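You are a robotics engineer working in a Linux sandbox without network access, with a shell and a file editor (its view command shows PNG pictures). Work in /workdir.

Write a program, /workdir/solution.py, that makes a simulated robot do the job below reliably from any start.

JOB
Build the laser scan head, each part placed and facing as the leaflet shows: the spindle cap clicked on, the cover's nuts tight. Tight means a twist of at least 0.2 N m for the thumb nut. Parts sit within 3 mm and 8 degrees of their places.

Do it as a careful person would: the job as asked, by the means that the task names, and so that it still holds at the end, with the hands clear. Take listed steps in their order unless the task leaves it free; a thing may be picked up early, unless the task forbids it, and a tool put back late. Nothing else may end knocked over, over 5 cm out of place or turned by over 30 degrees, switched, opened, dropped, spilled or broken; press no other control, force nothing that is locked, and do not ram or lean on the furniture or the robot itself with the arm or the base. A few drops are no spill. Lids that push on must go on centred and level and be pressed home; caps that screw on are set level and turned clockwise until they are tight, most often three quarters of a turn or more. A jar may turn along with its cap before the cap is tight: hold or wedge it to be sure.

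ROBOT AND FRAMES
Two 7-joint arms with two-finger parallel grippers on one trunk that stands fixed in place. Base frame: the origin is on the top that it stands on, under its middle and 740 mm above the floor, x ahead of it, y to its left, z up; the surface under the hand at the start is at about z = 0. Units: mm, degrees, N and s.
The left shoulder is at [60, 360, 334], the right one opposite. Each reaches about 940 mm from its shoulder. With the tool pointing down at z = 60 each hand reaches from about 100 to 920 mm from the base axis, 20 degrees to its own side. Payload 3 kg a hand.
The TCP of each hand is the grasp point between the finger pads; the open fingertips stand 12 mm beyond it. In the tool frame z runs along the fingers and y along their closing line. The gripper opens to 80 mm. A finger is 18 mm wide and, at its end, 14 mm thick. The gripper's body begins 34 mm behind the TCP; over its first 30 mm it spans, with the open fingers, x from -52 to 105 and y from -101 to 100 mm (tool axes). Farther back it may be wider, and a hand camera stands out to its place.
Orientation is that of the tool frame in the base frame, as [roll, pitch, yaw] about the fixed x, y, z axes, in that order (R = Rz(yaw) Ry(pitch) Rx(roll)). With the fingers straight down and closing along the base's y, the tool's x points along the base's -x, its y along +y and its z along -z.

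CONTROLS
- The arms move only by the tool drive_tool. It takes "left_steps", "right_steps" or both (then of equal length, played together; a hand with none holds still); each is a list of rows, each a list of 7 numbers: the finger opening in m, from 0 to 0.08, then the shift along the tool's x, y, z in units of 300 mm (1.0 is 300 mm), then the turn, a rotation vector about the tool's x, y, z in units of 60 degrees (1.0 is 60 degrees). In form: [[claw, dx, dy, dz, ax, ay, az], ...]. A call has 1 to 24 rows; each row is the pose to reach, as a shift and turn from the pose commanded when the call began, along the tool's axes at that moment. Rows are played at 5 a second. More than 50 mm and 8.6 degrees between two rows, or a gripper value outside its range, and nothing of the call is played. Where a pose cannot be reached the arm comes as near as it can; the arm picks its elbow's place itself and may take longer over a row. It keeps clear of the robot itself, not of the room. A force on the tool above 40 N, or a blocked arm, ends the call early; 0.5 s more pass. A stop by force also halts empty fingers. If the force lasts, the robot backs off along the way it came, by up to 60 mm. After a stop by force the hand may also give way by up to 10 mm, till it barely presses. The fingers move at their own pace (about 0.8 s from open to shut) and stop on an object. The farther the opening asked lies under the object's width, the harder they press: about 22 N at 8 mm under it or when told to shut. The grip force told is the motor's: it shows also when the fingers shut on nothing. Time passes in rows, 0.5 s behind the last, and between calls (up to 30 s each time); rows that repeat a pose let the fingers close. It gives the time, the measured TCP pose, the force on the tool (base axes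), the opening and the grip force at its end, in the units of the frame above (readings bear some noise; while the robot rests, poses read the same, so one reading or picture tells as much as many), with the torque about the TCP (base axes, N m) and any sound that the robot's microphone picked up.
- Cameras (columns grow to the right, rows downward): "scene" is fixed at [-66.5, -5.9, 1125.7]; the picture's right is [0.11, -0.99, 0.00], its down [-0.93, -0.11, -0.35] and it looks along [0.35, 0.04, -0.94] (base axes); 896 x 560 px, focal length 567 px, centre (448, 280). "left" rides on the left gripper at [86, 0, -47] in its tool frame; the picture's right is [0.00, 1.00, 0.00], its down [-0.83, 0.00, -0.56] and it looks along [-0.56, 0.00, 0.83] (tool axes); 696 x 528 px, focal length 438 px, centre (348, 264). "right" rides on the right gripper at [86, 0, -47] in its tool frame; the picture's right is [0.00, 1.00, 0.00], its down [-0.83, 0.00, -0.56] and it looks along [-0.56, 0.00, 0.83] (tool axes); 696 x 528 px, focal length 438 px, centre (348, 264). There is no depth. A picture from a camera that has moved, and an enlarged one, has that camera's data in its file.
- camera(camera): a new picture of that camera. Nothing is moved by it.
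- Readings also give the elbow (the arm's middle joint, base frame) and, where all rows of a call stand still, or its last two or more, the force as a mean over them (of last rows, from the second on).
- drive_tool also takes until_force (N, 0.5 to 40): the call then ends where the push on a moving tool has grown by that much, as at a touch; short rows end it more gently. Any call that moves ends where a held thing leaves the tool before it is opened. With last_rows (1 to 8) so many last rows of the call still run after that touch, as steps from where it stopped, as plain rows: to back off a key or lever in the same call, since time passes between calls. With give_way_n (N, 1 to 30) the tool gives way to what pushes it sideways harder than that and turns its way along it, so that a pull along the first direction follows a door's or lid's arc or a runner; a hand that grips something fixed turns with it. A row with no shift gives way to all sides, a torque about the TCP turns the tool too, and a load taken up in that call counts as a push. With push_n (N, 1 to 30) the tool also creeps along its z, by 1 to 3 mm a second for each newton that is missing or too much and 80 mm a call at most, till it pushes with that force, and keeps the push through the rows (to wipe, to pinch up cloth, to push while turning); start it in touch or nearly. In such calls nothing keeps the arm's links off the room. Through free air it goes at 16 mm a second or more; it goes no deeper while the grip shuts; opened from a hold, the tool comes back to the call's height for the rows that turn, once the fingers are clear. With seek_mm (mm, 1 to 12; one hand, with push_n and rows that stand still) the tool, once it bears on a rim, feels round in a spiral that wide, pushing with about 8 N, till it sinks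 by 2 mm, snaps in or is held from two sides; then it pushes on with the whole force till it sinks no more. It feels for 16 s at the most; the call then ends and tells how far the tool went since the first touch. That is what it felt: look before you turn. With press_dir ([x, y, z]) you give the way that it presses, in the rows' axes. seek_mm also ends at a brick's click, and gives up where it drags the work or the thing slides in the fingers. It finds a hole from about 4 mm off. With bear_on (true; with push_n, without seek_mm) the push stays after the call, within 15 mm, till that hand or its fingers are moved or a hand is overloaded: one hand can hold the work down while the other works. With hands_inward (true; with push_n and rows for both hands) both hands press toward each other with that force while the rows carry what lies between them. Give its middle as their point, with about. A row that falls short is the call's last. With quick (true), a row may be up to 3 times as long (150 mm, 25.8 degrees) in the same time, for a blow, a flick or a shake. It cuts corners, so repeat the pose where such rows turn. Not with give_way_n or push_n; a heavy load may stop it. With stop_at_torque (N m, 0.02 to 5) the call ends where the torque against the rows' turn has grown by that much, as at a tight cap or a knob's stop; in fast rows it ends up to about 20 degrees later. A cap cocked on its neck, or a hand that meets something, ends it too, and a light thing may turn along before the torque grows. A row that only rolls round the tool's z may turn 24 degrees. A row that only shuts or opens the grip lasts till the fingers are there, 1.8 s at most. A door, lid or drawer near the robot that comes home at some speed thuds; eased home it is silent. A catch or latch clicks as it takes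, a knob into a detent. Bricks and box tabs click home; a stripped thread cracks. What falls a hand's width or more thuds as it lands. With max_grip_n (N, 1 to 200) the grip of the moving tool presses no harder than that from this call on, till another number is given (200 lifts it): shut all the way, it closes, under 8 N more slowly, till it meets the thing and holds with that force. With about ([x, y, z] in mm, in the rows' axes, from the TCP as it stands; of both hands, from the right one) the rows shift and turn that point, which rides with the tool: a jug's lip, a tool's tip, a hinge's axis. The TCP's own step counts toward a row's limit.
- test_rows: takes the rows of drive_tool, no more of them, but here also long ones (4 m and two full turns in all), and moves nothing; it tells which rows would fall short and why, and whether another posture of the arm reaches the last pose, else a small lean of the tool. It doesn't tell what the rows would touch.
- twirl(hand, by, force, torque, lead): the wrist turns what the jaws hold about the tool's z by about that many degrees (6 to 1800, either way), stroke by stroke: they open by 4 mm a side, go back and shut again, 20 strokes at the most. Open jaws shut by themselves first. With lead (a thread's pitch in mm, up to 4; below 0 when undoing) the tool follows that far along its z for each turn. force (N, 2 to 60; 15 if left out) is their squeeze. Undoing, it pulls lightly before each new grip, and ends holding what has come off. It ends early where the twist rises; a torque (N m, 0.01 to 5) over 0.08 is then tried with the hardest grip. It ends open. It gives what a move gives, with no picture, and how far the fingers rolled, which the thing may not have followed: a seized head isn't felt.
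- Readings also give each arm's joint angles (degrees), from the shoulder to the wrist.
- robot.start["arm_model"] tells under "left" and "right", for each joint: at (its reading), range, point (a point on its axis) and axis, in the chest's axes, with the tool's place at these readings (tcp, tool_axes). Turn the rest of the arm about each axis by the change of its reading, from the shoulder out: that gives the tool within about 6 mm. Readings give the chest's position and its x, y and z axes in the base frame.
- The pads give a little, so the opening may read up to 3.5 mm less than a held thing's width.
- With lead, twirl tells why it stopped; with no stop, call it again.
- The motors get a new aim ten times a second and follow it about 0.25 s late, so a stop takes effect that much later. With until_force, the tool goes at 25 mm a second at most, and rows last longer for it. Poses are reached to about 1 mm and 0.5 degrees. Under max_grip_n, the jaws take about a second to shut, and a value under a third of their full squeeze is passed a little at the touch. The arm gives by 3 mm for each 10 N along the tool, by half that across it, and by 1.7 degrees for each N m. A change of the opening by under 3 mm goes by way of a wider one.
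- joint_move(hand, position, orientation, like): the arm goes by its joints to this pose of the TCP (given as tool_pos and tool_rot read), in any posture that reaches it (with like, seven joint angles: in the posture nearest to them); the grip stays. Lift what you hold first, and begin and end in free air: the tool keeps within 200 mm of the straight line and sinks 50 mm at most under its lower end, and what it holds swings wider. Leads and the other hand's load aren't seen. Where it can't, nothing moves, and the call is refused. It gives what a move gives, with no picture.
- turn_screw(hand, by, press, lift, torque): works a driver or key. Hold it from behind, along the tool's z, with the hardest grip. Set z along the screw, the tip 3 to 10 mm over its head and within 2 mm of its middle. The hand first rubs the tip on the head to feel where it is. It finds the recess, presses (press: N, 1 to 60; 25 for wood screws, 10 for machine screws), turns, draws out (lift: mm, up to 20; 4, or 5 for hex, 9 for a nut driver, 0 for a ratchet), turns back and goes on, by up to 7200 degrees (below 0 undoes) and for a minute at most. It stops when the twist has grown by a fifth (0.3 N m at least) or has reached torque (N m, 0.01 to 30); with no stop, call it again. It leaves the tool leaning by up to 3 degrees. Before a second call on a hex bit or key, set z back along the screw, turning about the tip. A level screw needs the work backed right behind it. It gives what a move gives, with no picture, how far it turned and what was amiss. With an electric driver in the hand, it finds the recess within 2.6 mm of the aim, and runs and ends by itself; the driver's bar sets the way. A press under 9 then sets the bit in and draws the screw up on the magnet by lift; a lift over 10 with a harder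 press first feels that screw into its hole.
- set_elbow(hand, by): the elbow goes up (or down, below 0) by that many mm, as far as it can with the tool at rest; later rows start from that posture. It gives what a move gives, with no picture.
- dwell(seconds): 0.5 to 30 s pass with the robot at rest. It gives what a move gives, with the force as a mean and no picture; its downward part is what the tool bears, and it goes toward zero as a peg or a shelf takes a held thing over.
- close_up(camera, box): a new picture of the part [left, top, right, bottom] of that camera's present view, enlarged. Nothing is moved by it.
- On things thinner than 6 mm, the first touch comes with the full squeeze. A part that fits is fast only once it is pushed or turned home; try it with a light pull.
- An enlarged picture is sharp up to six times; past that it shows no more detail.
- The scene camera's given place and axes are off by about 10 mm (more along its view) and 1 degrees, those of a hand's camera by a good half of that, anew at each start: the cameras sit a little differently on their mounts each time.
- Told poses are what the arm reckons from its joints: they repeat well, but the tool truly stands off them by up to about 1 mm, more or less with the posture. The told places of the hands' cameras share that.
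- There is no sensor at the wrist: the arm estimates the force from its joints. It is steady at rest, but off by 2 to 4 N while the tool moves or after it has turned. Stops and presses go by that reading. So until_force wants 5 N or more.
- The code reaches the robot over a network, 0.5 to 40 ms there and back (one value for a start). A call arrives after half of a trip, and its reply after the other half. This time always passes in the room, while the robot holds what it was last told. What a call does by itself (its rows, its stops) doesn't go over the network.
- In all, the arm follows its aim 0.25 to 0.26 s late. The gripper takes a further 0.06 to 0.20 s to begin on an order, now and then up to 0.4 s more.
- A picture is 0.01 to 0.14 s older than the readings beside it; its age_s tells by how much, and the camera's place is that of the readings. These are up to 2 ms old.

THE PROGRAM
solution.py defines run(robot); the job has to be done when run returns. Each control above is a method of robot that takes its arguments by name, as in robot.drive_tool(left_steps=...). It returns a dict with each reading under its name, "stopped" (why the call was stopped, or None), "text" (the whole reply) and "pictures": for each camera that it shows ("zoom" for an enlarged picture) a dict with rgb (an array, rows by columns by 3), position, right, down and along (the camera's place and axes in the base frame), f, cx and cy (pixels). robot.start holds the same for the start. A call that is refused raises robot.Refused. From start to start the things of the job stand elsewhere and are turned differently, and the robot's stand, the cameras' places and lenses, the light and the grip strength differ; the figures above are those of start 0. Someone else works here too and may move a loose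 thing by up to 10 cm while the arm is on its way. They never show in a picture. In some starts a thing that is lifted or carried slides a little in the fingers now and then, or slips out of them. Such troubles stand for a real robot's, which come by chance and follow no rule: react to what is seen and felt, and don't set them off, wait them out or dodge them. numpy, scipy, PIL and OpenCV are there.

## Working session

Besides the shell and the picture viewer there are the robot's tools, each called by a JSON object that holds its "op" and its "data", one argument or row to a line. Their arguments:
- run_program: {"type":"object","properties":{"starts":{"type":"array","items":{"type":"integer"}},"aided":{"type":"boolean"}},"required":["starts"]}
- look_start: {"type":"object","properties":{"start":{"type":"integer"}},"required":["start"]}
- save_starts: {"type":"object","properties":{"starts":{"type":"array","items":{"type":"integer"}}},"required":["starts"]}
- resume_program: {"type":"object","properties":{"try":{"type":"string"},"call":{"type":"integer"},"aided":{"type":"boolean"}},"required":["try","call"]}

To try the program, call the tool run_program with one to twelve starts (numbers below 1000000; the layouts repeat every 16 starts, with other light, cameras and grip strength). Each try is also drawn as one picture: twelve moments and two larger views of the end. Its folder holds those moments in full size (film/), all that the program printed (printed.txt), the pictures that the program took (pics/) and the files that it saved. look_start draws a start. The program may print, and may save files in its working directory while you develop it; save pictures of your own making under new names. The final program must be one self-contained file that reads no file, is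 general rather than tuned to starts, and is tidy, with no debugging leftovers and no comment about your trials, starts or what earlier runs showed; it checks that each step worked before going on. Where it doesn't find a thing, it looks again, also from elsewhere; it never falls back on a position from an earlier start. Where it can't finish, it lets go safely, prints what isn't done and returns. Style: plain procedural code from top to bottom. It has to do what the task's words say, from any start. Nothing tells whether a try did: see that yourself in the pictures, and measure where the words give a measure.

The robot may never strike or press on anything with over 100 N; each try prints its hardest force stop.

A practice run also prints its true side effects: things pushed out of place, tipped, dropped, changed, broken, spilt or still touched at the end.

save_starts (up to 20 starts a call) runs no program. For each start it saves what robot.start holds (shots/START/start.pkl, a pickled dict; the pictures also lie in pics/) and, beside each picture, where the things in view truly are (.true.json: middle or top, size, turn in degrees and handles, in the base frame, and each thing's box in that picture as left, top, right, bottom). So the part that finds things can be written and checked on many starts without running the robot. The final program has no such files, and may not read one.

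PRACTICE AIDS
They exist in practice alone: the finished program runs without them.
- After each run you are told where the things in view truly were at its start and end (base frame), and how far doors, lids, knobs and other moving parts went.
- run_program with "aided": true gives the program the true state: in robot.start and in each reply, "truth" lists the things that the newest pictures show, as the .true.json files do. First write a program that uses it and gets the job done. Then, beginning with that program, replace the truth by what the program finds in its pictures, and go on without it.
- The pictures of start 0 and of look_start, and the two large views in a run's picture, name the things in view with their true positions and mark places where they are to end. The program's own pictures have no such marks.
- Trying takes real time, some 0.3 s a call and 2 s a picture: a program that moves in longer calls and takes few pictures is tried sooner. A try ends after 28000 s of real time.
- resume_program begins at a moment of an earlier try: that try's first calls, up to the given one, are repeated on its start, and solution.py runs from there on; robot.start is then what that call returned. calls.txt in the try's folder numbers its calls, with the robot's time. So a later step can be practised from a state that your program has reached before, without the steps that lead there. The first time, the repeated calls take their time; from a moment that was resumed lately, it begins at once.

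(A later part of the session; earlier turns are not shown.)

```bash
cd /workdir && cat src/20_edges.py src/30_arm.py src/40_motion.py
```

```text
# ---------------------------------------------------------------- fitting models to the edges in pictures

def project(view, points):
    """Pixels of points that are given in the camera's frame."""
    return points[..., :2] / np.maximum(points[..., 2:], 1.0) * view["f"] + view["centre"]


def sample(image, pixels):
    flat = pixels.reshape(len(pixels), -1, 2).astype(np.float32)
    values = cv2.remap(image, flat, None, cv2.INTER_LINEAR, borderMode=cv2.BORDER_REPLICATE)
    return values.reshape(*pixels.shape[:-1], *image.shape[2:])


def edge_points(view, model, placed, screens=()):
    """The edge points of a model at this pose that show in the view, with their pixels and normals there.

    screens are (model, pose) of things that may hide it.
    """
    placed = inverse(view["camera"]) @ placed
    shown = shown_edges(model, inverse(placed)[:3, 3])
    points = apply(placed, model["points"][shown])
    pixels = project(view, points)
    height, width = view["image"].shape[:2]
    keep = (points[:, 2] > 20) & (pixels > 3).all(1) & (pixels < (width - 4, height - 4)).all(1)
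    keep[keep] = ~behind_balls(view["balls"], apply(view["camera"], points[keep]), view["camera"][:3, 3])
    for screen, where in [*view["screens"], *screens]:
        if keep.any():
            back = inverse(where) @ view["camera"]
            keep[keep] = ~hidden(screen, apply(back, points[keep]), back[:3, 3])
    along = project(view, points + 0.1 * model["tangents"][shown] @ placed[:3, :3].T) - pixels
    keep &= np.linalg.norm(along, axis=1) > 0.02 * view["f"] / points[:, 2]
    along = unit(along[keep])
    return shown[keep], pixels[keep], np.c_[-along[:, 1], along[:, 0]]


def edges_across(view, pixels, normals, reach):
    """Up to three edges that cross each normal: their offsets from the pixel and their strengths (0 to 1)."""
    offsets = np.arange(-int(reach) - 3, int(reach) + 3.1, 0.5)
    along = np.c_[normals[:, 1], -normals[:, 0]]
    line = pixels[:, None] + offsets[:, None] * normals[:, None]
    profile = sum(sample(view["image"], line + side * along[:, None]) for side in (-1.5, 0, 1.5)) / 3
    step = np.linalg.norm(profile[:, 4:] - profile[:, :-4], axis=2)
    level = np.linalg.norm(profile[:, 2:-2], axis=2)
    before, here, after = step[:, :-2], step[:, 1:-1], step[:, 2:]
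    contrast = np.where((here > before) & (here >= after), here / (view["noise"] + 0.04 * level[:, 1:-1]), 0)
    best = np.argsort(-contrast, 1)[:, :3]
    before, here, after, contrast = (np.take_along_axis(a, best, 1) for a in (before, here, after, contrast))
    fine = 0.25 * (after - before) / np.maximum(2 * here - before - after, 1e-3)
    return offsets[3:-3][best] + np.clip(fine, -0.25, 0.25), contrast ** 2 / (contrast ** 2 + 4) * (contrast > 0.8)


def fit(model, views, start, spread, reaches, screens=(), pivot=None):
    """Moves a model from the pose start till it lies on the edges in the views.

    spread tells how far it may be expected to shift along and turn about the axes of the pose pivot (by default,
    its own), reaches how far to search (mm) in each round. Returns the pose, and the share of its edges that were found.
    """
    pivot = start if pivot is None else pivot
    spread, numbers = np.array(spread, float), np.zeros(6)

    def place(values):
        return pivot @ nudge(values) @ inverse(pivot) @ start

    for reach in reaches:
        found = []
        for view in views:
            shown, pixels, normals = edge_points(view, model, place(numbers), screens)
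            if len(shown) > 3:
                points = [apply(inverse(view["camera"]) @ place(numbers + little), model["points"][shown]) for little in np.eye(6) / 100]
                width = np.clip(reach * view["f"] / np.median(points[0][:, 2]), 1.5, 40)
                slopes = ((project(view, np.array(points)) - pixels) * normals).sum(2).T * 100
                found.append((slopes, *edges_across(view, pixels, normals, width), np.full(len(shown), width)))
        if not found:
            return start, 0.0
        slopes, offsets, strengths, widths = (np.concatenate(column) for column in zip(*found))
        change = np.zeros(6)
        for share in (0.6, 0.45, 0.35, 0.3, 0.3):
            misses = offsets - (slopes @ change)[:, None]
            blur = np.maximum(share * widths, 0.6)
            belief = strengths * np.exp(-0.5 * (misses / blur[:, None]) ** 2)
            weights = belief / (belief.sum(1, keepdims=True) + 0.15) / blur[:, None] ** 2 / 4
            firmness = slopes.T @ (slopes * weights.sum(1)[:, None]) + np.diag(spread ** -2.0)
            change += np.linalg.solve(firmness, slopes.T @ (weights * misses).sum(1) - (numbers + change) / spread ** 2)
        numbers = numbers + change
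    near = np.abs(offsets - (slopes @ change)[:, None]) < np.maximum(1.0, 0.5 * widths[:, None])
    return place(numbers), float(np.minimum(1, 2 * (strengths * near).max(1)).sum() / (len(near) + 5))
# ---------------------------------------------------------------- the arms' kinematics

# Balls that cover each link of an arm that stands straight up: link, x, y, z from the shoulder, radius.
ARM_BALLS = np.array([
    (0, 0, 0, -153, 60), (0, 0, -30, -75, 60), (0, 0, -70, 0, 62),
    (1, 0, 70, 0, 62), (1, 0, 30, 77, 60), (1, 0, 0, 147, 60),
    (2, 0, 0, 227, 60), (2, 40, 25, 277, 60), (2, 82, 55, 316, 58),
    (3, 82, -55, 316, 58), (3, 40, -25, 357, 60), (3, 0, 0, 412, 60),
    (4, 0, 0, 467, 60), (4, 0, 40, 527, 50), (4, 0, 80, 587, 36), (4, 0, 88, 647, 38), (4, 0, 80, 700, 50),
    (5, 0, 0, 700, 52), (5, -88, 0, 677, 50), (5, -88, 0, 732, 50),
    (6, -88, 0, 777, 48), (6, -33, 0, 787, 32), (6, -25, 0, 825, 18), (6, 7, 0, 848, 24),
    (6, -88, -74, 812, 32), (6, -88, 74, 812, 32), (6, -88, 0, 820, 36),
    (6, -88, -76, 848, 30), (6, -88, -38, 845, 32), (6, -88, 38, 845, 32), (6, -88, 76, 848, 30),
    (6, -88, -30, 895, 22), (6, -88, 30, 895, 22)], float)
BALL_LINK = ARM_BALLS[:, 0].astype(int)
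BALL_RADIUS = ARM_BALLS[:, 4]
OF_GRIPPER = ARM_BALLS[:, 3] > 800


def read_arm(start, hand):
    model = start["arm_model"][hand]
    chest = pose(start["chest position"], np.array(start["chest axes"]).T)
    tool = pose(model["tcp"], Rotation.from_matrix(np.array(model["tool_axes"]).T).as_matrix())
    arm = {"at": np.array(model["at"]), "range": np.array(model["range"]), "tool": chest @ tool,
           "points": apply(chest, model["point"]), "axes": unit(np.array(model["axis"]) @ chest[:3, :3].T)}
    upright = link_motions(arm, np.zeros(7))[0]
    arm["tool"] = upright[6] @ arm["tool"]
    arm["points"] = np.array([apply(m, p) for m, p in zip(upright, arm["points"])])
    arm["axes"] = np.array([m[:3, :3] @ a for m, a in zip(upright, arm["axes"])])
    arm["at"] = np.zeros(7)
    arm["shoulder"] = arm["points"][1]
    return arm


def link_motions(arm, joints):
    """For rows of joint angles: how each of the seven links has moved from where the model has it."""
    angles = np.radians(np.atleast_2d(joints) - arm["at"])
    motion = np.tile(np.eye(4), (len(angles), 1, 1))
    motions = []
    for point, axis, angle in zip(arm["points"], arm["axes"], angles.T):
        cross = np.cross(np.eye(3), axis)
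        step = np.tile(np.eye(4), (len(angles), 1, 1))
        step[:, :3, :3] += np.sin(angle)[:, None, None] * cross + (1 - np.cos(angle))[:, None, None] * (cross @ cross)
        step[:, :3, 3] = point - step[:, :3, :3] @ point
        motion = motion @ step
        motions.append(motion)
    return np.stack(motions, 1)


def tool_poses(arm, joints):
    return link_motions(arm, joints)[:, 6] @ arm["tool"]


def ball_centres(arm, joints):
    motions = link_motions(arm, joints)[:, BALL_LINK]
    return np.einsum("nbij,bj->nbi", motions[..., :3, :3], ARM_BALLS[:, 1:4] + arm["shoulder"]) + motions[..., :3, 3]


def solve_joints(arm, targets, seeds, rounds=30):
    """Joint angles near the seeds that put the tool at the targets, and which of them got there."""
    joints = np.array(np.atleast_2d(seeds), float)
    low, high = arm["range"][:, 0] + 3, arm["range"][:, 1] - 3
    ease = np.array([1.0, 1.0, 0.5, 1.0, 0.5, 1.0, 1.0])
    targets = np.broadcast_to(targets, (len(joints), 4, 4))
    for _ in range(rounds):
        motions = link_motions(arm, joints)
        tool = motions[:, 6] @ arm["tool"]
        twist = Rotation.from_matrix(targets[:, :3, :3] @ tool[:, :3, :3].transpose(0, 2, 1)).as_rotvec()
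        error = np.hstack([targets[:, :3, 3] - tool[:, :3, 3], 300 * twist])
        miss = np.linalg.norm(error, axis=1)
        if miss.max() < 0.3:
            break
        axes = np.einsum("njab,jb->nja", motions[..., :3, :3], arm["axes"])
        points = np.einsum("njab,jb->nja", motions[..., :3, :3], arm["points"]) + motions[..., :3, 3]
        jacobian = np.concatenate([np.cross(axes, tool[:, None, :3, 3] - points), 300 * axes], 2)
        pull = np.einsum("nja,na->nj", jacobian, error)
        free = ease * ~(((joints <= low) & (pull < 0)) | ((joints >= high) & (pull > 0)))
        jacobian = jacobian * free[..., None]
        normal = jacobian.transpose(0, 2, 1) @ jacobian + 60 * np.eye(6)
        step = np.degrees(free * (jacobian @ np.linalg.solve(normal, error[..., None]))[..., 0])
        step /= np.maximum(1, np.abs(step).max(1, keepdims=True) / 25)
        joints = np.clip(joints + step, low, high)
    return joints, miss < 1.0


def postures(arm, target):
    """Joint angles that put the tool at the target, from plain ones to ones with a twisted wrist."""
    away = target[:3, 3] - 200 * target[:3, 2] - arm["shoulder"]
    reach = np.clip(np.hypot(away[0], away[1]), 250, 800)
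    bend = [np.interp(reach, (250, 500, 800), column) for column in ((-10, 15, 70), (160, 130, 40), (25, 35, 65))]
    sense = arm["axes"][0, 2]
    seeds = []
    for wrist in (0, 45, -45, 90, -90, 135, -135):
        for elbow in (0, 45, -45):
            roll = (yaw_of(target) - 180 - bearing(away)) * -sense - wrist
            for lap in (-360, 0, 360):
                last = (roll + 225) % 360 - 225 + lap
                if arm["range"][6, 0] - 50 < last < arm["range"][6, 1] + 50:
                    seeds.append((bearing(away) * sense - elbow, bend[0], elbow, bend[1], wrist, bend[2], last))
    joints, reached = solve_joints(arm, target, seeds)
    return joints[reached]


def strain(arm, joints):
    """How awkward postures are: twisted, or near a joint's end."""
    joints = np.atleast_2d(joints)
    room = np.minimum(joints - arm["range"][:, 0], arm["range"][:, 1] - joints)
    return (np.abs(joints[:, 2]) / 60) ** 2 + (np.abs(joints[:, 4]) / 70) ** 2 + (np.maximum(0, 1 - room / 14) ** 2).sum(1) * 4

# ---------------------------------------------------------------- moving the arms

FINGER = prism([(0, 12), (14.5, 12), (26.5, -22), (26.5, -35), (0, -35)], (-9.5, 9.5), 0)
HAND_SOLIDS = [prism([(a * x, b * y) for x, y in ((32, 35), (20, 103)) for a in (-1, 1) for b in (-1, 1)], (-100, -34)),
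               box((-53, -28), (-18, 18), (-83, -44)), prism([(25, -100), (86, -83), (106, -69), (93, -48), (25, -85)], (-22, 22), 1)]
FINGER_MODEL, HAND_MODEL = build([(FINGER, GREY)], 8), build([(corners, GREY) for corners in HAND_SOLIDS], 8)
LEAFLET_ZONE = np.array([(480 + 20 * k, y, min(40 * k, 270)) for k in range(15) for y in range(-400, 400, 20)], float)
PARKED = np.array([0, -42, 0, 100, 0, 122, 0], float)


def other(hand):
    return HANDS[1 - HANDS.index(hand)]


def call(cell, control, **arguments):
    """Calls a control of the robot, keeps its readings, and listens for the spindle cap's catch."""
    reply = getattr(cell["robot"], control)(**arguments)
    if "left_tool_pos" in reply:
        cell["readings"] = reply
    sounds = str(reply.get("heard"))
    if sounds.rfind("snap") > sounds.rfind("pop"):
        cell["loose"].discard("spindle cap")
    elif "pop" in sounds:
        cell["loose"].add("spindle cap")
    return reply


def tool_pose(cell, hand):
    readings = cell["readings"]
    return pose(readings[hand + "_tool_pos"], Rotation.from_euler("xyz", readings[hand + "_tool_rot"], degrees=True).as_matrix())


def joints_now(cell, hand):
    return np.array(cell["readings"][hand + "_joint angles"], float)


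def grip_width(cell, hand):
    return cell["readings"][hand + "_grip_width"]


def stand_solids(cell):
    """The feet of the arms, and the camera pole with its foot and bracket."""
    foot = np.vstack([prism(ring(76), (0, 15)), prism(ring(62), (140,)), box((-155, 12), (-99, 99), (0, 15))])
    pole = np.vstack([prism(ring(18, 12) + (15 - 0.2 * z, 0), (z,)) for z in (105, 900)])
    return [foot + (*arm["shoulder"][:2], 0) for arm in cell["arms"].values()] + [
        prism(ring(52), (0, 52)), box((-35, 35), (-32, 32), (52, 88)), box((-110, 70), (-28, 28), (88, 105)), pole]


def surroundings(cell, without=()):
    """A search tree of points on the robot's stand and on the things on the bench."""
    unknown = [] if "leaflet" in cell["things"] else [LEAFLET_ZONE]
    return cKDTree(np.vstack([cell["keep off"]] + unknown + [apply(placed, BODIES[kind_of(name)]) for name, placed in cell["things"].items()
                                                          if name not in without]), balanced_tree=False, compact_nodes=False)


def wall_distance(cell, points):
    """How far points lie from the walls and the bench."""
    return np.min([points @ wall[:3] + wall[3] for wall in cell["walls"]] + [points[..., 2]], 0)


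def free_space(cell, scene, points, bound):
    return np.minimum(wall_distance(cell, points), scene.query(points, distance_upper_bound=bound)[0])


def hand_clearance(cell, scene, tool, opening):
    """The least distance of the gripper from its surroundings; the fingers may come near the bench."""
    points = apply(inverse(tool), scene.data[scene.query_ball_point(apply(tool, (0, 0, -50)), 135)])
    folded = np.c_[points[:, 0], np.abs(points[:, 1]) - opening / 2, points[:, 2]]
    return min(distances(HAND_MODEL, points).min(initial=30), distances(FINGER_MODEL, folded).min(initial=30),
               wall_distance(cell, apply(tool, HAND_MODEL["corners"])).min())


def body_distance(cell, hand, joints, centres, radii):
    """For rows of joint angles: the least distance of a row of balls from the arm's own shoulder and from the other arm."""
    inner = BALL_LINK <= 1
    own = np.linalg.norm(centres[:, :, None] - ball_centres(cell["arms"][hand], joints)[:, None, inner], axis=3) - BALL_RADIUS[inner]
    twin = ball_centres(cell["arms"][other(hand)], joints_now(cell, other(hand)))[0]
    twin = np.linalg.norm(centres[:, :, None] - twin, axis=3) - BALL_RADIUS - 25 * ~inner
    return (np.minimum(own.min(2) + 1000 * (radii < 0), twin.min(2)) - np.abs(radii)).min(1)


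def arm_clearance(cell, hand, scene, joints):
    """For rows of joint angles: the arm's least distance from the robot, and that of its links from the surroundings."""
    centres = ball_centres(cell["arms"][hand], joints)
    links = (BALL_LINK >= 2) & ~OF_GRIPPER
    least = (free_space(cell, scene, centres[:, links], 110) - BALL_RADIUS[links]).min(1)
    radii = np.where(BALL_LINK >= 4, BALL_RADIUS, -BALL_RADIUS)
    return np.minimum(least, body_distance(cell, hand, joints, centres[:, BALL_LINK >= 2], radii[BALL_LINK >= 2]))


def thinned(points, count):
    return points[::len(points) // count + 1]


def way_clearance(cell, hand, scene, joints):
    """The same for an arm on its way, with its gripper and what that holds."""
    tools = tool_poses(cell["arms"][hand], joints)

    def carried(points):
        return np.einsum("nij,pj->npi", tools[:, :3, :3], points) + tools[:, None, :3, 3]

    finger = FINGER + (0, cell["opening"][hand] / 2, 0)
    gripper = np.vstack([HAND_MODEL["corners"], thinned(HAND_MODEL["points"], 90), finger, finger * (1, -1, 1)])
    least = np.minimum(arm_clearance(cell, hand, scene, joints), free_space(cell, scene, carried(gripper), 40).min(1) - 3)
    if cell["held"][hand]:
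        name, hold = cell["held"][hand]
        load = carried(apply(hold, thinned(BODIES[kind_of(name)], 150 if name == "clear cover" else 30)))
        least = np.minimum(least, free_space(cell, scene, load, 40).min(1))
        least = np.minimum(least, body_distance(cell, hand, joints, load, np.zeros(load.shape[1])))
    return least


def way_is_free(cell, hand, scene, start, end):
    """Whether the joints can run evenly from start to end; near its ends the way may be as tight as they are."""
    count = int(np.abs(end - start)[:6].max() / 2 + abs(end - start)[6] / 5) + 3
    clearance = way_clearance(cell, hand, scene, np.linspace(start, end, count))
    steps = np.arange(count)
    wanted = np.minimum(18, np.minimum(clearance[0] + np.maximum(steps - 6, 0), clearance[-1] + np.maximum(steps[::-1] - 6, 0)) - 3)
    return bool((clearance >= wanted).all())


def ways(cell, hand, goal):
    """Free ways to the goal posture as lists of postures, the most direct first."""
    arm, start = cell["arms"][hand], joints_now(cell, hand)
    scene, verdicts = surroundings(cell), {}

    def free(a, b):
        key = (a.tobytes(), b.tobytes())
        if key not in verdicts:
            verdicts[key] = way_is_free(cell, hand, scene, a, b)
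        return verdicts[key]

    def roomy(stops, room):
        return list(stops[way_clearance(cell, hand, scene, stops) > room]) if len(stops) else []

    def aside(joints):
        tool = tool_poses(arm, joints)[0]
        outward = unit([*(tool[:2, 3] - arm["shoulder"][:2]), 0])
        moves = [(0, 0, 50), (0, 0, 130), 70 * outward + (0, 0, 30), 150 * outward + (0, 0, 80), (0, 0, 130) - 90 * outward]
        found, reached = solve_joints(arm, np.array([shift(*move) @ tool for move in moves]), np.tile(joints, (len(moves), 1)))
        return roomy(found[reached], min(18, way_clearance(cell, hand, scene, joints[None])[0] - 1))

    middle = (start + goal) / 2
    inward = 25 * np.sign(-arm["shoulder"][1] * arm["axes"][0, 2])
    hubs = roomy(np.array([(first, second, 0, fourth, 0, 180 - second - fourth, roll) for first in (middle[0], inward)
                           for second, fourth in ((-8, 142), (-25, 135)) for roll in (middle[6], start[6], goal[6])], float), 25)
    leaving, arriving = [[]] + [[j] for j in aside(start)], [[]] + [[j] for j in aside(goal)]
    options = [[start, *a, *hub, *b, goal] for a in leaving for b in arriving for hub in [[]] + [[h] for h in hubs]]
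    options.sort(key=lambda way: (np.abs(np.diff(way, axis=0)) * (1, 1, 1, 1, 0.6, 0.6, 0.3)).max(1).sum() + 25 * len(way))
    return (way for way in options if all(free(a, b) for a, b in zip(way, way[1:])))


def short_legs(arm, start, end):
    """Splits an even run of the joints into legs on each of which the tool keeps near a straight line."""
    path = tool_poses(arm, np.linspace(start, end, 13))[:, :3, 3]
    bow = np.linalg.norm(path - np.linspace(path[0], path[-1], 13), axis=1).max()
    if bow < 90 and path[:, 2].min() > min(path[0, 2], path[-1, 2]) - 25:
        return [end]
    return short_legs(arm, start, (start + end) / 2) + short_legs(arm, (start + end) / 2, end)


def run_leg(cell, hand, joints, aim):
    """Moves the arm by its joints, or along a line where that is refused and the leg is short. Returns the reply or None."""
    angles = Rotation.from_matrix(aim[:3, :3]).as_euler("xyz", degrees=True)
    try:
        return call(cell, "joint_move", hand=hand, position=aim[:3, 3].tolist(), orientation=angles.tolist(), like=joints.tolist())
    except cell["robot"].Refused:
        distance, angle = gap(tool_pose(cell, hand), aim)
        short = distance < 190 and angle < 10 and np.abs(joints - joints_now(cell, hand)).max() < 45
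        return glide(cell, hand, aim) if short and can_glide(cell, hand, aim) else None


def travel(cell, hand, goal, target=None):
    """Takes the arm to a posture, with the tool exactly at target if given. Tells whether it got there without a stop."""
    arm, barred = cell["arms"][hand], []
    for _ in range(6):
        way = next((way for way in ways(cell, hand, goal) if not any(
            np.abs(a - from_).max() < 8 and np.abs(b - to).max() < 8 for a, b in zip(way, way[1:]) for from_, to in barred)), None)
        if way is None:
            return False
        for a, b, leg in [(a, b, leg) for a, b in zip(way, way[1:]) for leg in short_legs(arm, a, b)]:
            reply = run_leg(cell, hand, leg, target if target is not None and leg is goal else tool_poses(arm, leg)[0])
            if reply is None:
                barred += [(a, b), (joints_now(cell, hand), b)]
                break
            if reply["stopped"]:
                return False
        else:
            return True
    return False


def choose_posture(cell, hand, scene, targets, margin):
    """The best posture at the first target from which the tool can go on through the others: (cost, joints)."""
    arm = cell["arms"][hand]
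    first = joints = postures(arm, targets[0])
    if not len(first):
        return np.inf, None
    costs, clearance = strain(arm, joints), arm_clearance(cell, hand, scene, joints)
    for target in targets[1:]:
        moved, reached = solve_joints(arm, target, joints)
        costs = np.maximum(costs, strain(arm, moved)) + np.where(reached, (np.abs(moved - joints)[:, :6].max(1) / 40) ** 2, np.inf)
        clearance, joints = np.minimum(clearance, arm_clearance(cell, hand, scene, moved)), moved
    costs = costs + np.where(clearance > margin, (np.maximum(0, 35 - clearance) / 15) ** 2, np.inf)
    costs = costs + np.abs(first - joints_now(cell, hand)).max(1) / 600
    return costs.min(), first[costs.argmin()]


def free_posture(cell, hand, target):
    """The best posture with the tool at a pose in free air: (cost, joints)."""
    scene = surroundings(cell)
    return choose_posture(cell, hand, scene, [target], 15) if hand_clearance(cell, scene, target, 80) > 20 else (np.inf, None)


def reach(cell, hand, target):
    cost, posture = free_posture(cell, hand, target)
    return np.isfinite(cost) and travel(cell, hand, posture, target)


def park(cell, hand):
    if np.abs(joints_now(cell, hand) - PARKED)[:4].max() > 12:
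        travel(cell, hand, np.r_[PARKED[:6], np.clip(joints_now(cell, hand)[6], -120, 60)])


def rows_to(cell, hand, target, stride):
    move = inverse(tool_pose(cell, hand)) @ target
    count = int(max(np.linalg.norm(move[:3, 3]) / stride, np.linalg.norm(turn_vector(move)) / 7)) + 1
    count = min(count, 24)
    return [[cell["opening"][hand] / 1000, *(move[:3, 3] * k / count / 300).tolist(), *(turn_vector(move) * k / count / 60).tolist()]
            for k in range(1, count + 1)]


def glide(cell, hand, target, stride=25, **options):
    """Moves the tool along a straight line, by stride mm a row."""
    return call(cell, "drive_tool", **{hand + "_steps": rows_to(cell, hand, target, stride)}, **options)


def can_glide(cell, hand, target):
    return "short" not in call(cell, "test_rows", **{hand + "_steps": rows_to(cell, hand, target, 30)})["text"]


def set_fingers(cell, hand, opening, **options):
    cell["opening"][hand] = float(np.clip(opening, 0, 80))
    return call(cell, "drive_tool", **{hand + "_steps": [[cell["opening"][hand] / 1000, 0, 0, 0, 0, 0, 0]]}, **options)
```

```bash
cd /workdir && cat src/45_views.py src/50_search.py src/60_survey.py
```

```text
# ---------------------------------------------------------------- pictures

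LENS = np.array([85.7, 0, -47.7])
SIGHT = np.array([-0.5616, 0, 0.8274])


def camera_offset(start, hand):
    """How far the told place of a hand's camera lies off that of its tool, beyond the mount's own measure."""
    tool = pose(start[hand + "_tool_pos"], Rotation.from_euler("xyz", start[hand + "_tool_rot"], degrees=True).as_matrix())
    return np.array(start["pictures"][hand]["position"]) - apply(tool, LENS)


def blind(view, solids, margin=0.0):
    """Marks the parts of a view where these convex solids show as of no use for a search."""
    for corners in solids:
        corners = apply(inverse(view["camera"]), corners[:, None] + margin * BALL_POINTS).reshape(-1, 3)
        if corners[:, 2].min() > 5:
            cv2.fillConvexPoly(view["clear"], cv2.convexHull(np.clip(project(view, corners), -2e4, 2e4).astype(np.int32)), 0)


def place_camera(cell, view):
    """Works out where the view's camera stood, and which parts of the robot may be in its way."""
    view["camera"] = view["told"] @ cell["mounts"][view["hand"]]
    view["balls"] = np.vstack([np.c_[ball_centres(arm, view["joints"][hand])[0], BALL_RADIUS][BALL_LINK < (5 if hand == view["hand"] else 7)]
                               for hand, arm in cell["arms"].items()])
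    view["screens"] = [(cell["stand"], np.eye(4))] + [(FINGER_MODEL, view["tool"] @ turn(z=side) @ shift(y=view["width"] / 2)) for side in (0, 180)]
    view["clear"] = np.ones(view["image"].shape[:2], np.uint8)
    blind(view, [ball[:3] + ball[3] * BALL_POINTS for ball in view["balls"]], 3)
    blind(view, [apply(placed, corners) for model, placed in view["screens"] for corners in model["solids"]], 2)


def make_view(cell, hand, picture):
    axes = Rotation.from_matrix(np.array([picture["right"], picture["down"], picture["along"]]).T).as_matrix()
    told = pose(np.array(picture["position"]) - cell["offsets"][hand], axes)
    image = cv2.GaussianBlur(picture["rgb"].astype(np.float32), (0, 0), 0.6)
    grain = np.median(np.linalg.norm(image[::3, 2::3][:, :200] - image[::3, :-2:3][:, :200], axis=2))
    view = {"hand": hand, "told": told, "image": image, "f": picture["f"], "noise": 1.0 + 0.6 * grain,
            "centre": np.array([picture["cx"], picture["cy"]]) - 0.5, "tool": tool_pose(cell, hand),
            "width": grip_width(cell, hand), "joints": {side: joints_now(cell, side) for side in HANDS}}
    place_camera(cell, view)
    return view


def take_view(cell, hand):
    return make_view(cell, hand, call(cell, "camera", camera=hand)["pictures"][hand])


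def join_pictures(first, second, axis):
    """Joins two pictures edge to edge; the brighter one is dimmed to the other's exposure."""
    a, b = first.take([-2, -1], axis).mean(axis), second.take([0, 1], axis).mean(axis)
    usable = (np.minimum(a, b) > 8) & (np.maximum(a, b) < 250)
    gain = np.array([np.median(a[ok, k] / b[ok, k]) if ok.sum() > 30 else np.nan for k, ok in enumerate(usable.T)])
    gain = np.where(np.isnan(gain), np.nanmedian(np.r_[gain, 1.0]), gain).astype(np.float32)
    return np.concatenate([first / gain, second] if gain.mean() > 1 else [first, second * gain], axis)


def take_sharp_view(cell, hand):
    """A view of twice the sharpness, put together from four enlarged quarters."""
    height, width = cell["picture size"][hand]
    quarters = [[call(cell, "close_up", camera=hand, box=[x, y, x + width // 2, y + height // 2])["pictures"]["zoom"]
                 for x in (0, width // 2)] for y in (0, height // 2)]
    halves = [join_pictures(*(quarter["rgb"].astype(np.float32) for quarter in row), 1) for row in quarters]
    return make_view(cell, hand, dict(quarters[0][0], rgb=join_pictures(*halves, 0)))


def looking_at(point, yaw, distance, lean=0.0):
    """The tool pose whose camera has the point in the middle of its picture."""
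    tool = downward((0, 0, 0), yaw, lean)
    return shift(*(np.asarray(point) - apply(tool, LENS + distance * SIGHT))) @ tool


# ---------------------------------------------------------------- searching the bench

# How a face of each colour counts where the picture is dark, red, light or plain; first for faces that look up.
COLOUR_VOTES = np.array([[(1, -1, -1, -0.8), (-0.8, 1.5, -1, -0.8), (-1, -1, 1, -0.4), (-0.4, -0.6, 0.2, 0), (0, -0.6, 0, 0), (-0.6, -1, 0.5, 0)],
                         [(1, -1, -1, -0.8), (-0.5, 1.5, -1, -0.8), (-0.6, -1, 0.4, 0), (-0.3, -0.6, 0.2, 0), (0.3, -0.6, 0, 0), (-0.5, -1, 0.3, 0)]],
                        np.float32)[:, [0, 2, 1, 3, 4, 5, 0]]


def soft_step(values):
    return 0.5 + 0.5 * np.tanh(values)


def bench_maps(view, centre, size, step):
    """What a view shows of a level square of size x size cells of step mm.

    The layers are: the two parts of the edges' doubled direction, dark, red, light, plain, and in sight.
    """
    back = inverse(view["camera"])
    first = apply(back, centre - (size * step / 2 + step / 4) * np.array([1, 1, 0]))
    to_picture = np.vstack([np.c_[view["f"] * np.eye(2), view["centre"]], (0, 0, 1)]) @ np.c_[back[:3, :2] * step / 2, first]

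    def flattened(image):
        fine = cv2.warpPerspective(image, to_picture, (2 * size, 2 * size), flags=cv2.INTER_LINEAR | cv2.WARP_INVERSE_MAP)
        return cv2.resize(fine.astype(np.float32), (size, size), interpolation=cv2.INTER_AREA)

    depth = first[2] + step * (np.arange(size) * back[2, 0] + np.arange(size)[:, None] * back[2, 1])
    seen = flattened(view["clear"]) * (depth > 20)
    seen = cv2.erode((seen > 0.99).astype(np.float32), np.ones((3, 3)))
    if seen.sum() < 0.02 * seen.size:
        return np.zeros((7, size, size), np.float32)
    patch = flattened(view["image"])
    smooth = cv2.GaussianBlur(np.log(patch + 30), (0, 0), 0.7)
    across, along = (cv2.Sobel(smooth, cv2.CV_32F, *order) / 8 for order in ((1, 0), (0, 1)))
    twice = np.array([(across ** 2 - along ** 2).sum(2), (2 * across * along).sum(2)])
    twice /= np.hypot(*twice) + 0.06 ** 2
    r, g, b = np.log((patch + 8) / (np.median(patch[seen > 0], 0) + 8)).transpose(2, 0, 1)
    red = soft_step((r + b - 0.9 * g - 0.35) / 0.15) * soft_step((r - g - 0.1) / 0.1)
    dark, light = soft_step((-g - 0.8) / 0.2) * (1 - red), soft_step((g - 0.3) / 0.12)
    return np.array([*twice, dark, red, light, np.maximum(1 - dark - red - light, 0), np.ones_like(seen)], np.float32) * seen


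def stencil(view, model, placed, centre, size, step):
    """How the layers of bench_maps count for a model at this pose."""
    eye = view["camera"][:3, 3]

    def flat(points):
        return (eye + (points - eye) * ((centre[2] - eye[2]) / (points[:, 2:] - eye[2])))[:, :2]

    own_eye = apply(inverse(placed), eye)
    shown = shown_edges(model, own_eye)
    points = apply(placed, model["points"][shown])
    edge = flat(points)
    along = flat(points + model["tangents"][shown] * model["lengths"][shown, None] @ placed[:3, :3].T) - edge
    length, angle = np.hypot(*along.T), 2 * np.arctan2(along[:, 0], -along[:, 1])
    edge_votes = np.zeros((len(edge), 7))
    edge_votes[:, [0, 1, 6]] = np.c_[np.cos(angle), np.sin(angle), np.full(len(edge), -0.3)] * length[:, None] * 5 * step
    facing = (unit(own_eye - model["skin"]) * model["skin normals"]).sum(1)
    shown = np.flatnonzero(facing > 0.1)
    shown = shown[~hidden(model, model["skin"][shown], own_eye)]
    sideways = (model["skin normals"][shown] @ placed[2, :3] < 0.8).astype(int)
    skin_votes = np.zeros((len(shown), 7))
    skin_votes[:, 2:6] = COLOUR_VOTES[sideways, model["skin colours"][shown]] * facing[shown, None] * model["patch"]
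    points = np.vstack([points, apply(placed, model["skin"][shown])])
    low = points[:, 2] < centre[2] + 45
    cells = np.rint((flat(points[low]) - centre[:2]) / step).astype(int) % size
    layers = np.zeros((size, size, 7), np.float32)
    np.add.at(layers, (cells[:, 1], cells[:, 0]), np.vstack([edge_votes, skin_votes])[low])
    return layers.transpose(2, 0, 1)


def search(views, options, centre, span, step):
    """Lays models on the bench within span mm of centre and tells how well they match the views.

    options are (model, poses about the origin). For each the best (score, pose) is returned.
    """
    centre = np.array(centre, float)
    size = fft.next_fast_len(int(2 * (span + 1.2 * max(model["radius"] for model, _ in options) + 10) / step), True)
    maps = [(view, bench_maps(view, centre, size, step)) for view in views]
    ticks = (np.arange(size) - size // 2) * step
    inside = np.hypot(ticks[:, None], ticks) <= span
    maps = [(view, layers) for view, layers in maps if layers[6][inside].any()]
    sight = sum((cv2.dilate(layers[6], np.ones((int(24 / step),) * 2)) for _, layers in maps), np.zeros((size, size)))
    inside &= sum(layers[6] for _, layers in maps) > 0
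    sight = np.maximum(sight, 1)
    spectra = [(view, fft.rfft2(layers)) for view, layers in maps]
    results = []
    for model, poses in options:
        best = (-np.inf, None)
        for rest in poses if spectra else ():
            placed = shift(*centre[:2]) @ rest
            total = sum((spectrum * fft.rfft2(stencil(view, model, placed, centre, size, step)).conj()).sum(0) for view, spectrum in spectra)
            scores = np.where(inside, fft.irfft2(total, (size, size)) / sight, -np.inf)
            row, column = np.unravel_index(scores.argmax(), scores.shape)
            if scores[row, column] > best[0]:
                best = (scores[row, column], shift(ticks[column], ticks[row]) @ placed)
        results.append(best)
    return results


def spots_of_interest(cell, views):
    """Places on the bench where the views agree that there is something."""
    centre, size, step = np.array([330.0, 40, 15]), 660, 2.0
    maps = np.array([bench_maps(view, centre, size, step) for view in views])
    spread = ndimage.gaussian_filter(np.array([np.hypot(maps[:, 0], maps[:, 1]), maps[:, 0], maps[:, 1], maps[:, 6]]), 13 / step, axes=(2, 3))
    busy, sight = np.maximum(spread[0] - np.hypot(spread[1], spread[2]), 0), spread[3]
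    busy = (np.sqrt(busy * sight).sum(0) / (sight.sum(0) + 0.1)) ** 2
    rows, columns = np.nonzero((busy == cv2.dilate(busy, np.ones((15, 15)))) & (busy > 0.05))
    spots = centre + step * np.c_[columns - size // 2, rows - size // 2, 0 * rows]
    on_bench = (spots[:, 0] > 20) & (spots[:, 0] < 680) & np.all([spots @ wall[:3] + wall[3] > 15 for wall in cell["walls"]], 0)
    return spots[on_bench][np.argsort(-busy[rows, columns][on_bench])]


def close_in(views, model, placed, step):
    """Repeats a search round the pose that it found, with finer turns."""
    for span, turns in ((16 * step, (-1, 0, 1)), (5 * step, (-0.5, 0, 0.5))):
        angle = np.degrees(3 * step / model["radius"])
        rests = [turn(z=share * angle) @ shift(*-placed[:2, 3]) @ placed for share in turns]
        (score, found), = search(views, [(model, rests)], (*placed[:2, 3], 15), span, step)
        placed = placed if found is None else found
    return score, placed


def right_wall(views):
    """Where the wall on the right meets the bench: the longest straight edge along x out there."""
    centre, size, step = np.array([400.0, -620, 0]), 240, 2.5
    maps = sum(bench_maps(view, centre, size, step) for view in views)
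    edge = -maps[0].sum(1) / (maps[6].sum(1) + 40)
    rows = centre[1] + step * (np.arange(size) - size // 2)
    best = np.argmax(np.where(rows < -470, ndimage.uniform_filter1d(edge, 3), -1))
    return rows[best], edge[best]

# ---------------------------------------------------------------- finding the things

# For each hand: places on the bench to look at, and the direction of the tool's x for it.
SURVEY = {"right": [(430, -300, 165), (270, -260, 0)], "left": [(440, 0, 180), (420, 380, 180), (260, 380, 0), (240, 40, -20)]}
ON_BENCH = (4, 4, 0.05, 0.05, 0.05, 8)
CLOSING_IN = (3, 2, 1.5, 1, 0.7, 0.5)


def make_way(cell, hand):
    """Gets ready to look with a hand: the other arm is out of the way, and its own fingers are out of the picture."""
    park(cell, other(hand))
    if grip_width(cell, hand) < 75 and not cell["held"][hand]:
        set_fingers(cell, hand, 80)


def look_round(cell):
    """Views of the whole bench; each round is taken from other places than the last."""
    along, turned = [(0, 0), (50, 35), (-30, -35)][cell["rounds"] % 3]
    cell["rounds"] += 1
    views = []
    for hand, stops in SURVEY.items():
        make_way(cell, hand)
        for x, y, yaw in stops:
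            if any(reach(cell, hand, looking_at((x, y + along, 0), yaw + share * turned, 480, 15)) for share in (1, -1, 0)):
                views.append(take_sharp_view(cell, hand))
    return views


def level(placed, height=0.0):
    return shift(*placed[:2, 3], height) @ turn(z=yaw_of(placed))


def set_chassis(cell, placed):
    cell["things"]["chassis"] = placed
    for name in cell["built"]:
        cell["things"][name] = placed @ HOMES[name]


def screens(cell, without):
    """The things that may hide another in a picture."""
    shown = [(MODELS[kind_of(name)], placed) for name, placed in cell["things"].items() if name not in (without, "leaflet")]
    return shown + [(MODELS[kind_of(held[0])], tool_pose(cell, hand) @ held[1]) for hand, held in cell["held"].items()
                    if held and held[0] != without]


def leave_out(views, name, placed):
    for view in views:
        blind(view, [apply(placed, corners) for corners in MODELS[kind_of(name)]["solids"]], 6 if name == "leaflet" else 3)


def search_each(views, kind, rests, centre, span, step):
    """Searches for a big thing view by view. Returns the best score, the pose and the view."""
    score, placed, view = max(((*search([view], [(MODELS[kind], rests)], centre, span, step)[0], view) for view in views), key=lambda r: r[0])
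    return (score, placed, view) if score < 0 else (score, close_in([view], MODELS[kind], placed, 0.6 * step)[1], view)


def find_chassis(cell, views):
    score, placed, _ = search_each(views, "chassis", standing("chassis", 6), (300, -45, 15), 330, 4)
    if score > 15000:
        set_chassis(cell, placed)
    return score > 15000


def find_room(cell, views):
    """Finds the leaflet, the wall behind it and the wall on the right."""
    leave_out(views, "chassis", cell["things"]["chassis"])
    score, placed, _ = search_each(views, "leaflet", [turn(z=yaw) for yaw in range(-110, -69, 2)], (640, 0, 5), 260, 4)
    if score > 4000:
        placed = fit(MODELS["leaflet"], views, placed, (8, 8, 0.1, 0.1, 0.1, 1.5), (10, 7, 5, 3))[0]
        cell["things"]["leaflet"] = placed
        cell["walls"][1] = np.array([-1, 0, 0, placed[0, 3] + 95])
    side, strength = right_wall(views)
    if strength > 0.3:
        cell["walls"][0] = np.array([0, 1, 0, -side - 8])


def poses_round(cell, hand, point, distance, leans):
    """Tool poses that look at a point from as many sides as there are leans, and how hard they are to take."""
    poses, total = [], 0.0
    for k, lean in enumerate(leans):
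        for farther in (0, 80):
            options = [looking_at(point, 360 * k / len(leans) + more, distance + farther, lean + farther / 5) for more in (0, 20, -20)]
            (cost, posture), tool = min(((free_posture(parked(cell), hand, tool), tool) for tool in options), key=lambda r: r[0][0])
            total += min(cost, 12)
            if np.isfinite(cost):
                poses.append((posture[6], tool))
                break
    return total, [tool for _, tool in sorted(poses, key=lambda r: r[0])]


def calibrate(cell, hand):
    """Works out how a hand's camera truly sits on its mount, from views of the chassis."""
    make_way(cell, hand)
    sightings = []
    for tool in poses_round(cell, hand, cell["things"]["chassis"][:3, 3], 300, (0, 28, 0, 28, 0))[1]:
        if reach(cell, hand, tool):
            view = take_view(cell, hand)
            rests = [turn(z=yaw_of(cell["things"]["chassis"]) + more) for more in (-3, 0, 3)]
            score, placed, _ = search_each([view], "chassis", rests, (*cell["things"]["chassis"][:2, 3], 15), 40, 3)
            if score < 10000:
                continue
            eye = view["camera"][:3, 3] - placed[:3, 3]
            placed, quality = max((fit(MODELS["chassis"], [view], shift(*unit(eye) * nearer) @ placed, (5, 5, 6, 1.2, 1.2, 1.5),
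                                       (5, 4, 3, 2, 1.5, 1, 0.7, 0.5)) for nearer in (-8, 0, 8)), key=lambda r: r[1])
            note("sighting", hand, round(score), round(quality, 2))  # DEV
            if quality > 0.45:
                sightings.append((view["told"], inverse(view["camera"]) @ placed))
    chassis = level(cell["things"]["chassis"])

    def misses(numbers):
        errors = [inverse(chassis @ nudge(numbers[6:])) @ told @ nudge(numbers[:6]) @ seen for told, seen in sightings]
        return np.concatenate([np.r_[error[:3, 3], 4 * turn_vector(error)] for error in errors]
                              + [numbers * (0.02, 0.02, 0.02, 0.3, 0.3, 0.3, 0, 0, 1.5, 10, 10, 0)])

    if len(sightings) < 3:
        return False
    numbers = least_squares(misses, np.zeros(12)).x
    worst = np.abs(misses(numbers)[:-12]).max()
    note("mount", hand, numbers, "worst", round(worst, 2))  # DEV
    cell["mounts"][hand] = nudge(numbers[:6])
    set_chassis(cell, level(chassis @ nudge(numbers[6:])))
    return worst < 1.6


def identify(views, spot):
    """Which small part stands near this spot: (score, kind, pose)."""
    results = search(views, [(MODELS[kind], standing(kind, 15)) for kind in SMALL_PARTS], spot, 36, 1.5)
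    (score, placed), kind = max(zip(results, SMALL_PARTS), key=lambda r: r[0][0])
    if score > 200:
        score, placed = close_in(views, MODELS[kind], placed, 1.5)
    return score, kind, placed


def is_there(views, name, placed):
    score, found = close_in(views, MODELS[kind_of(name)], placed, 1.5)
    return score > 250 and gap(found, placed)[0] < 8


def find_parts(cell, views, wanted):
    """Finds upright parts in views of the whole bench; what is known or found is left out of the views."""
    things = cell["things"]
    for view in views:
        place_camera(cell, view)
    doubted = {name: things.pop(name) for name in wanted if name in things and not is_there(views, name, things[name])}
    for name, placed in things.items():
        leave_out(views, name, placed)
    for centre in ((320, -330, 12), (320, 250, 12)):
        if "clear cover" in wanted and "clear cover" not in things:
            model = MODELS["clear cover"]
            (score, placed), = search(views, [(model, standing("clear cover", 3))], centre, 330, 2.5)
            if score > 1500:
                things["clear cover"] = level(fit(model, views, close_in(views, model, placed, 1.5)[1], ON_BENCH, (3, 2, 1.5, 1))[0])
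                leave_out(views, "clear cover", things["clear cover"])
    found = []
    for spot in spots_of_interest(cell, views) if any(name not in things for name in wanted) else ():
        if all(score < 600 or np.linalg.norm(spot - placed[:3, 3]) > MODELS[kind]["radius"] + 12 for score, kind, placed in found):
            found.append(identify(views, spot))
    for score, kind, placed in sorted(found, key=lambda r: -r[0]):
        names = [name for name in wanted if kind_of(name) == kind and name not in things]
        if score > 300 and names and all(np.linalg.norm(placed[:2, 3] - taken[:2, 3]) > 20 for taken in things.values()):
            things[names[0]] = level(fit(MODELS[kind], views, placed, ON_BENCH, (2, 1.5, 1), screens(cell, names[0]))[0])
            leave_out(views, names[0], things[names[0]])
            note(names[0], round(score), against(cell, names[0]))  # DEV
    if doubted: note("DOUBTED", list(doubted))  # DEV
    things.update(doubted | things)


def get_bearings(cell):
    """Finds the chassis and the room, calibrates both cameras, and finds the parts."""
    calibrated = set()
    for _ in range(4):
        views = look_round(cell)
        if find_chassis(cell, views):
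            find_room(cell, views)
            calibrated |= {hand for hand in HANDS if hand not in calibrated and calibrate(cell, hand)}
            if len(calibrated) == len(HANDS):
                for view in views:
                    place_camera(cell, view)
                find_room(cell, views)
                find_parts(cell, views, list(HOMES))
                return True
    return False
```

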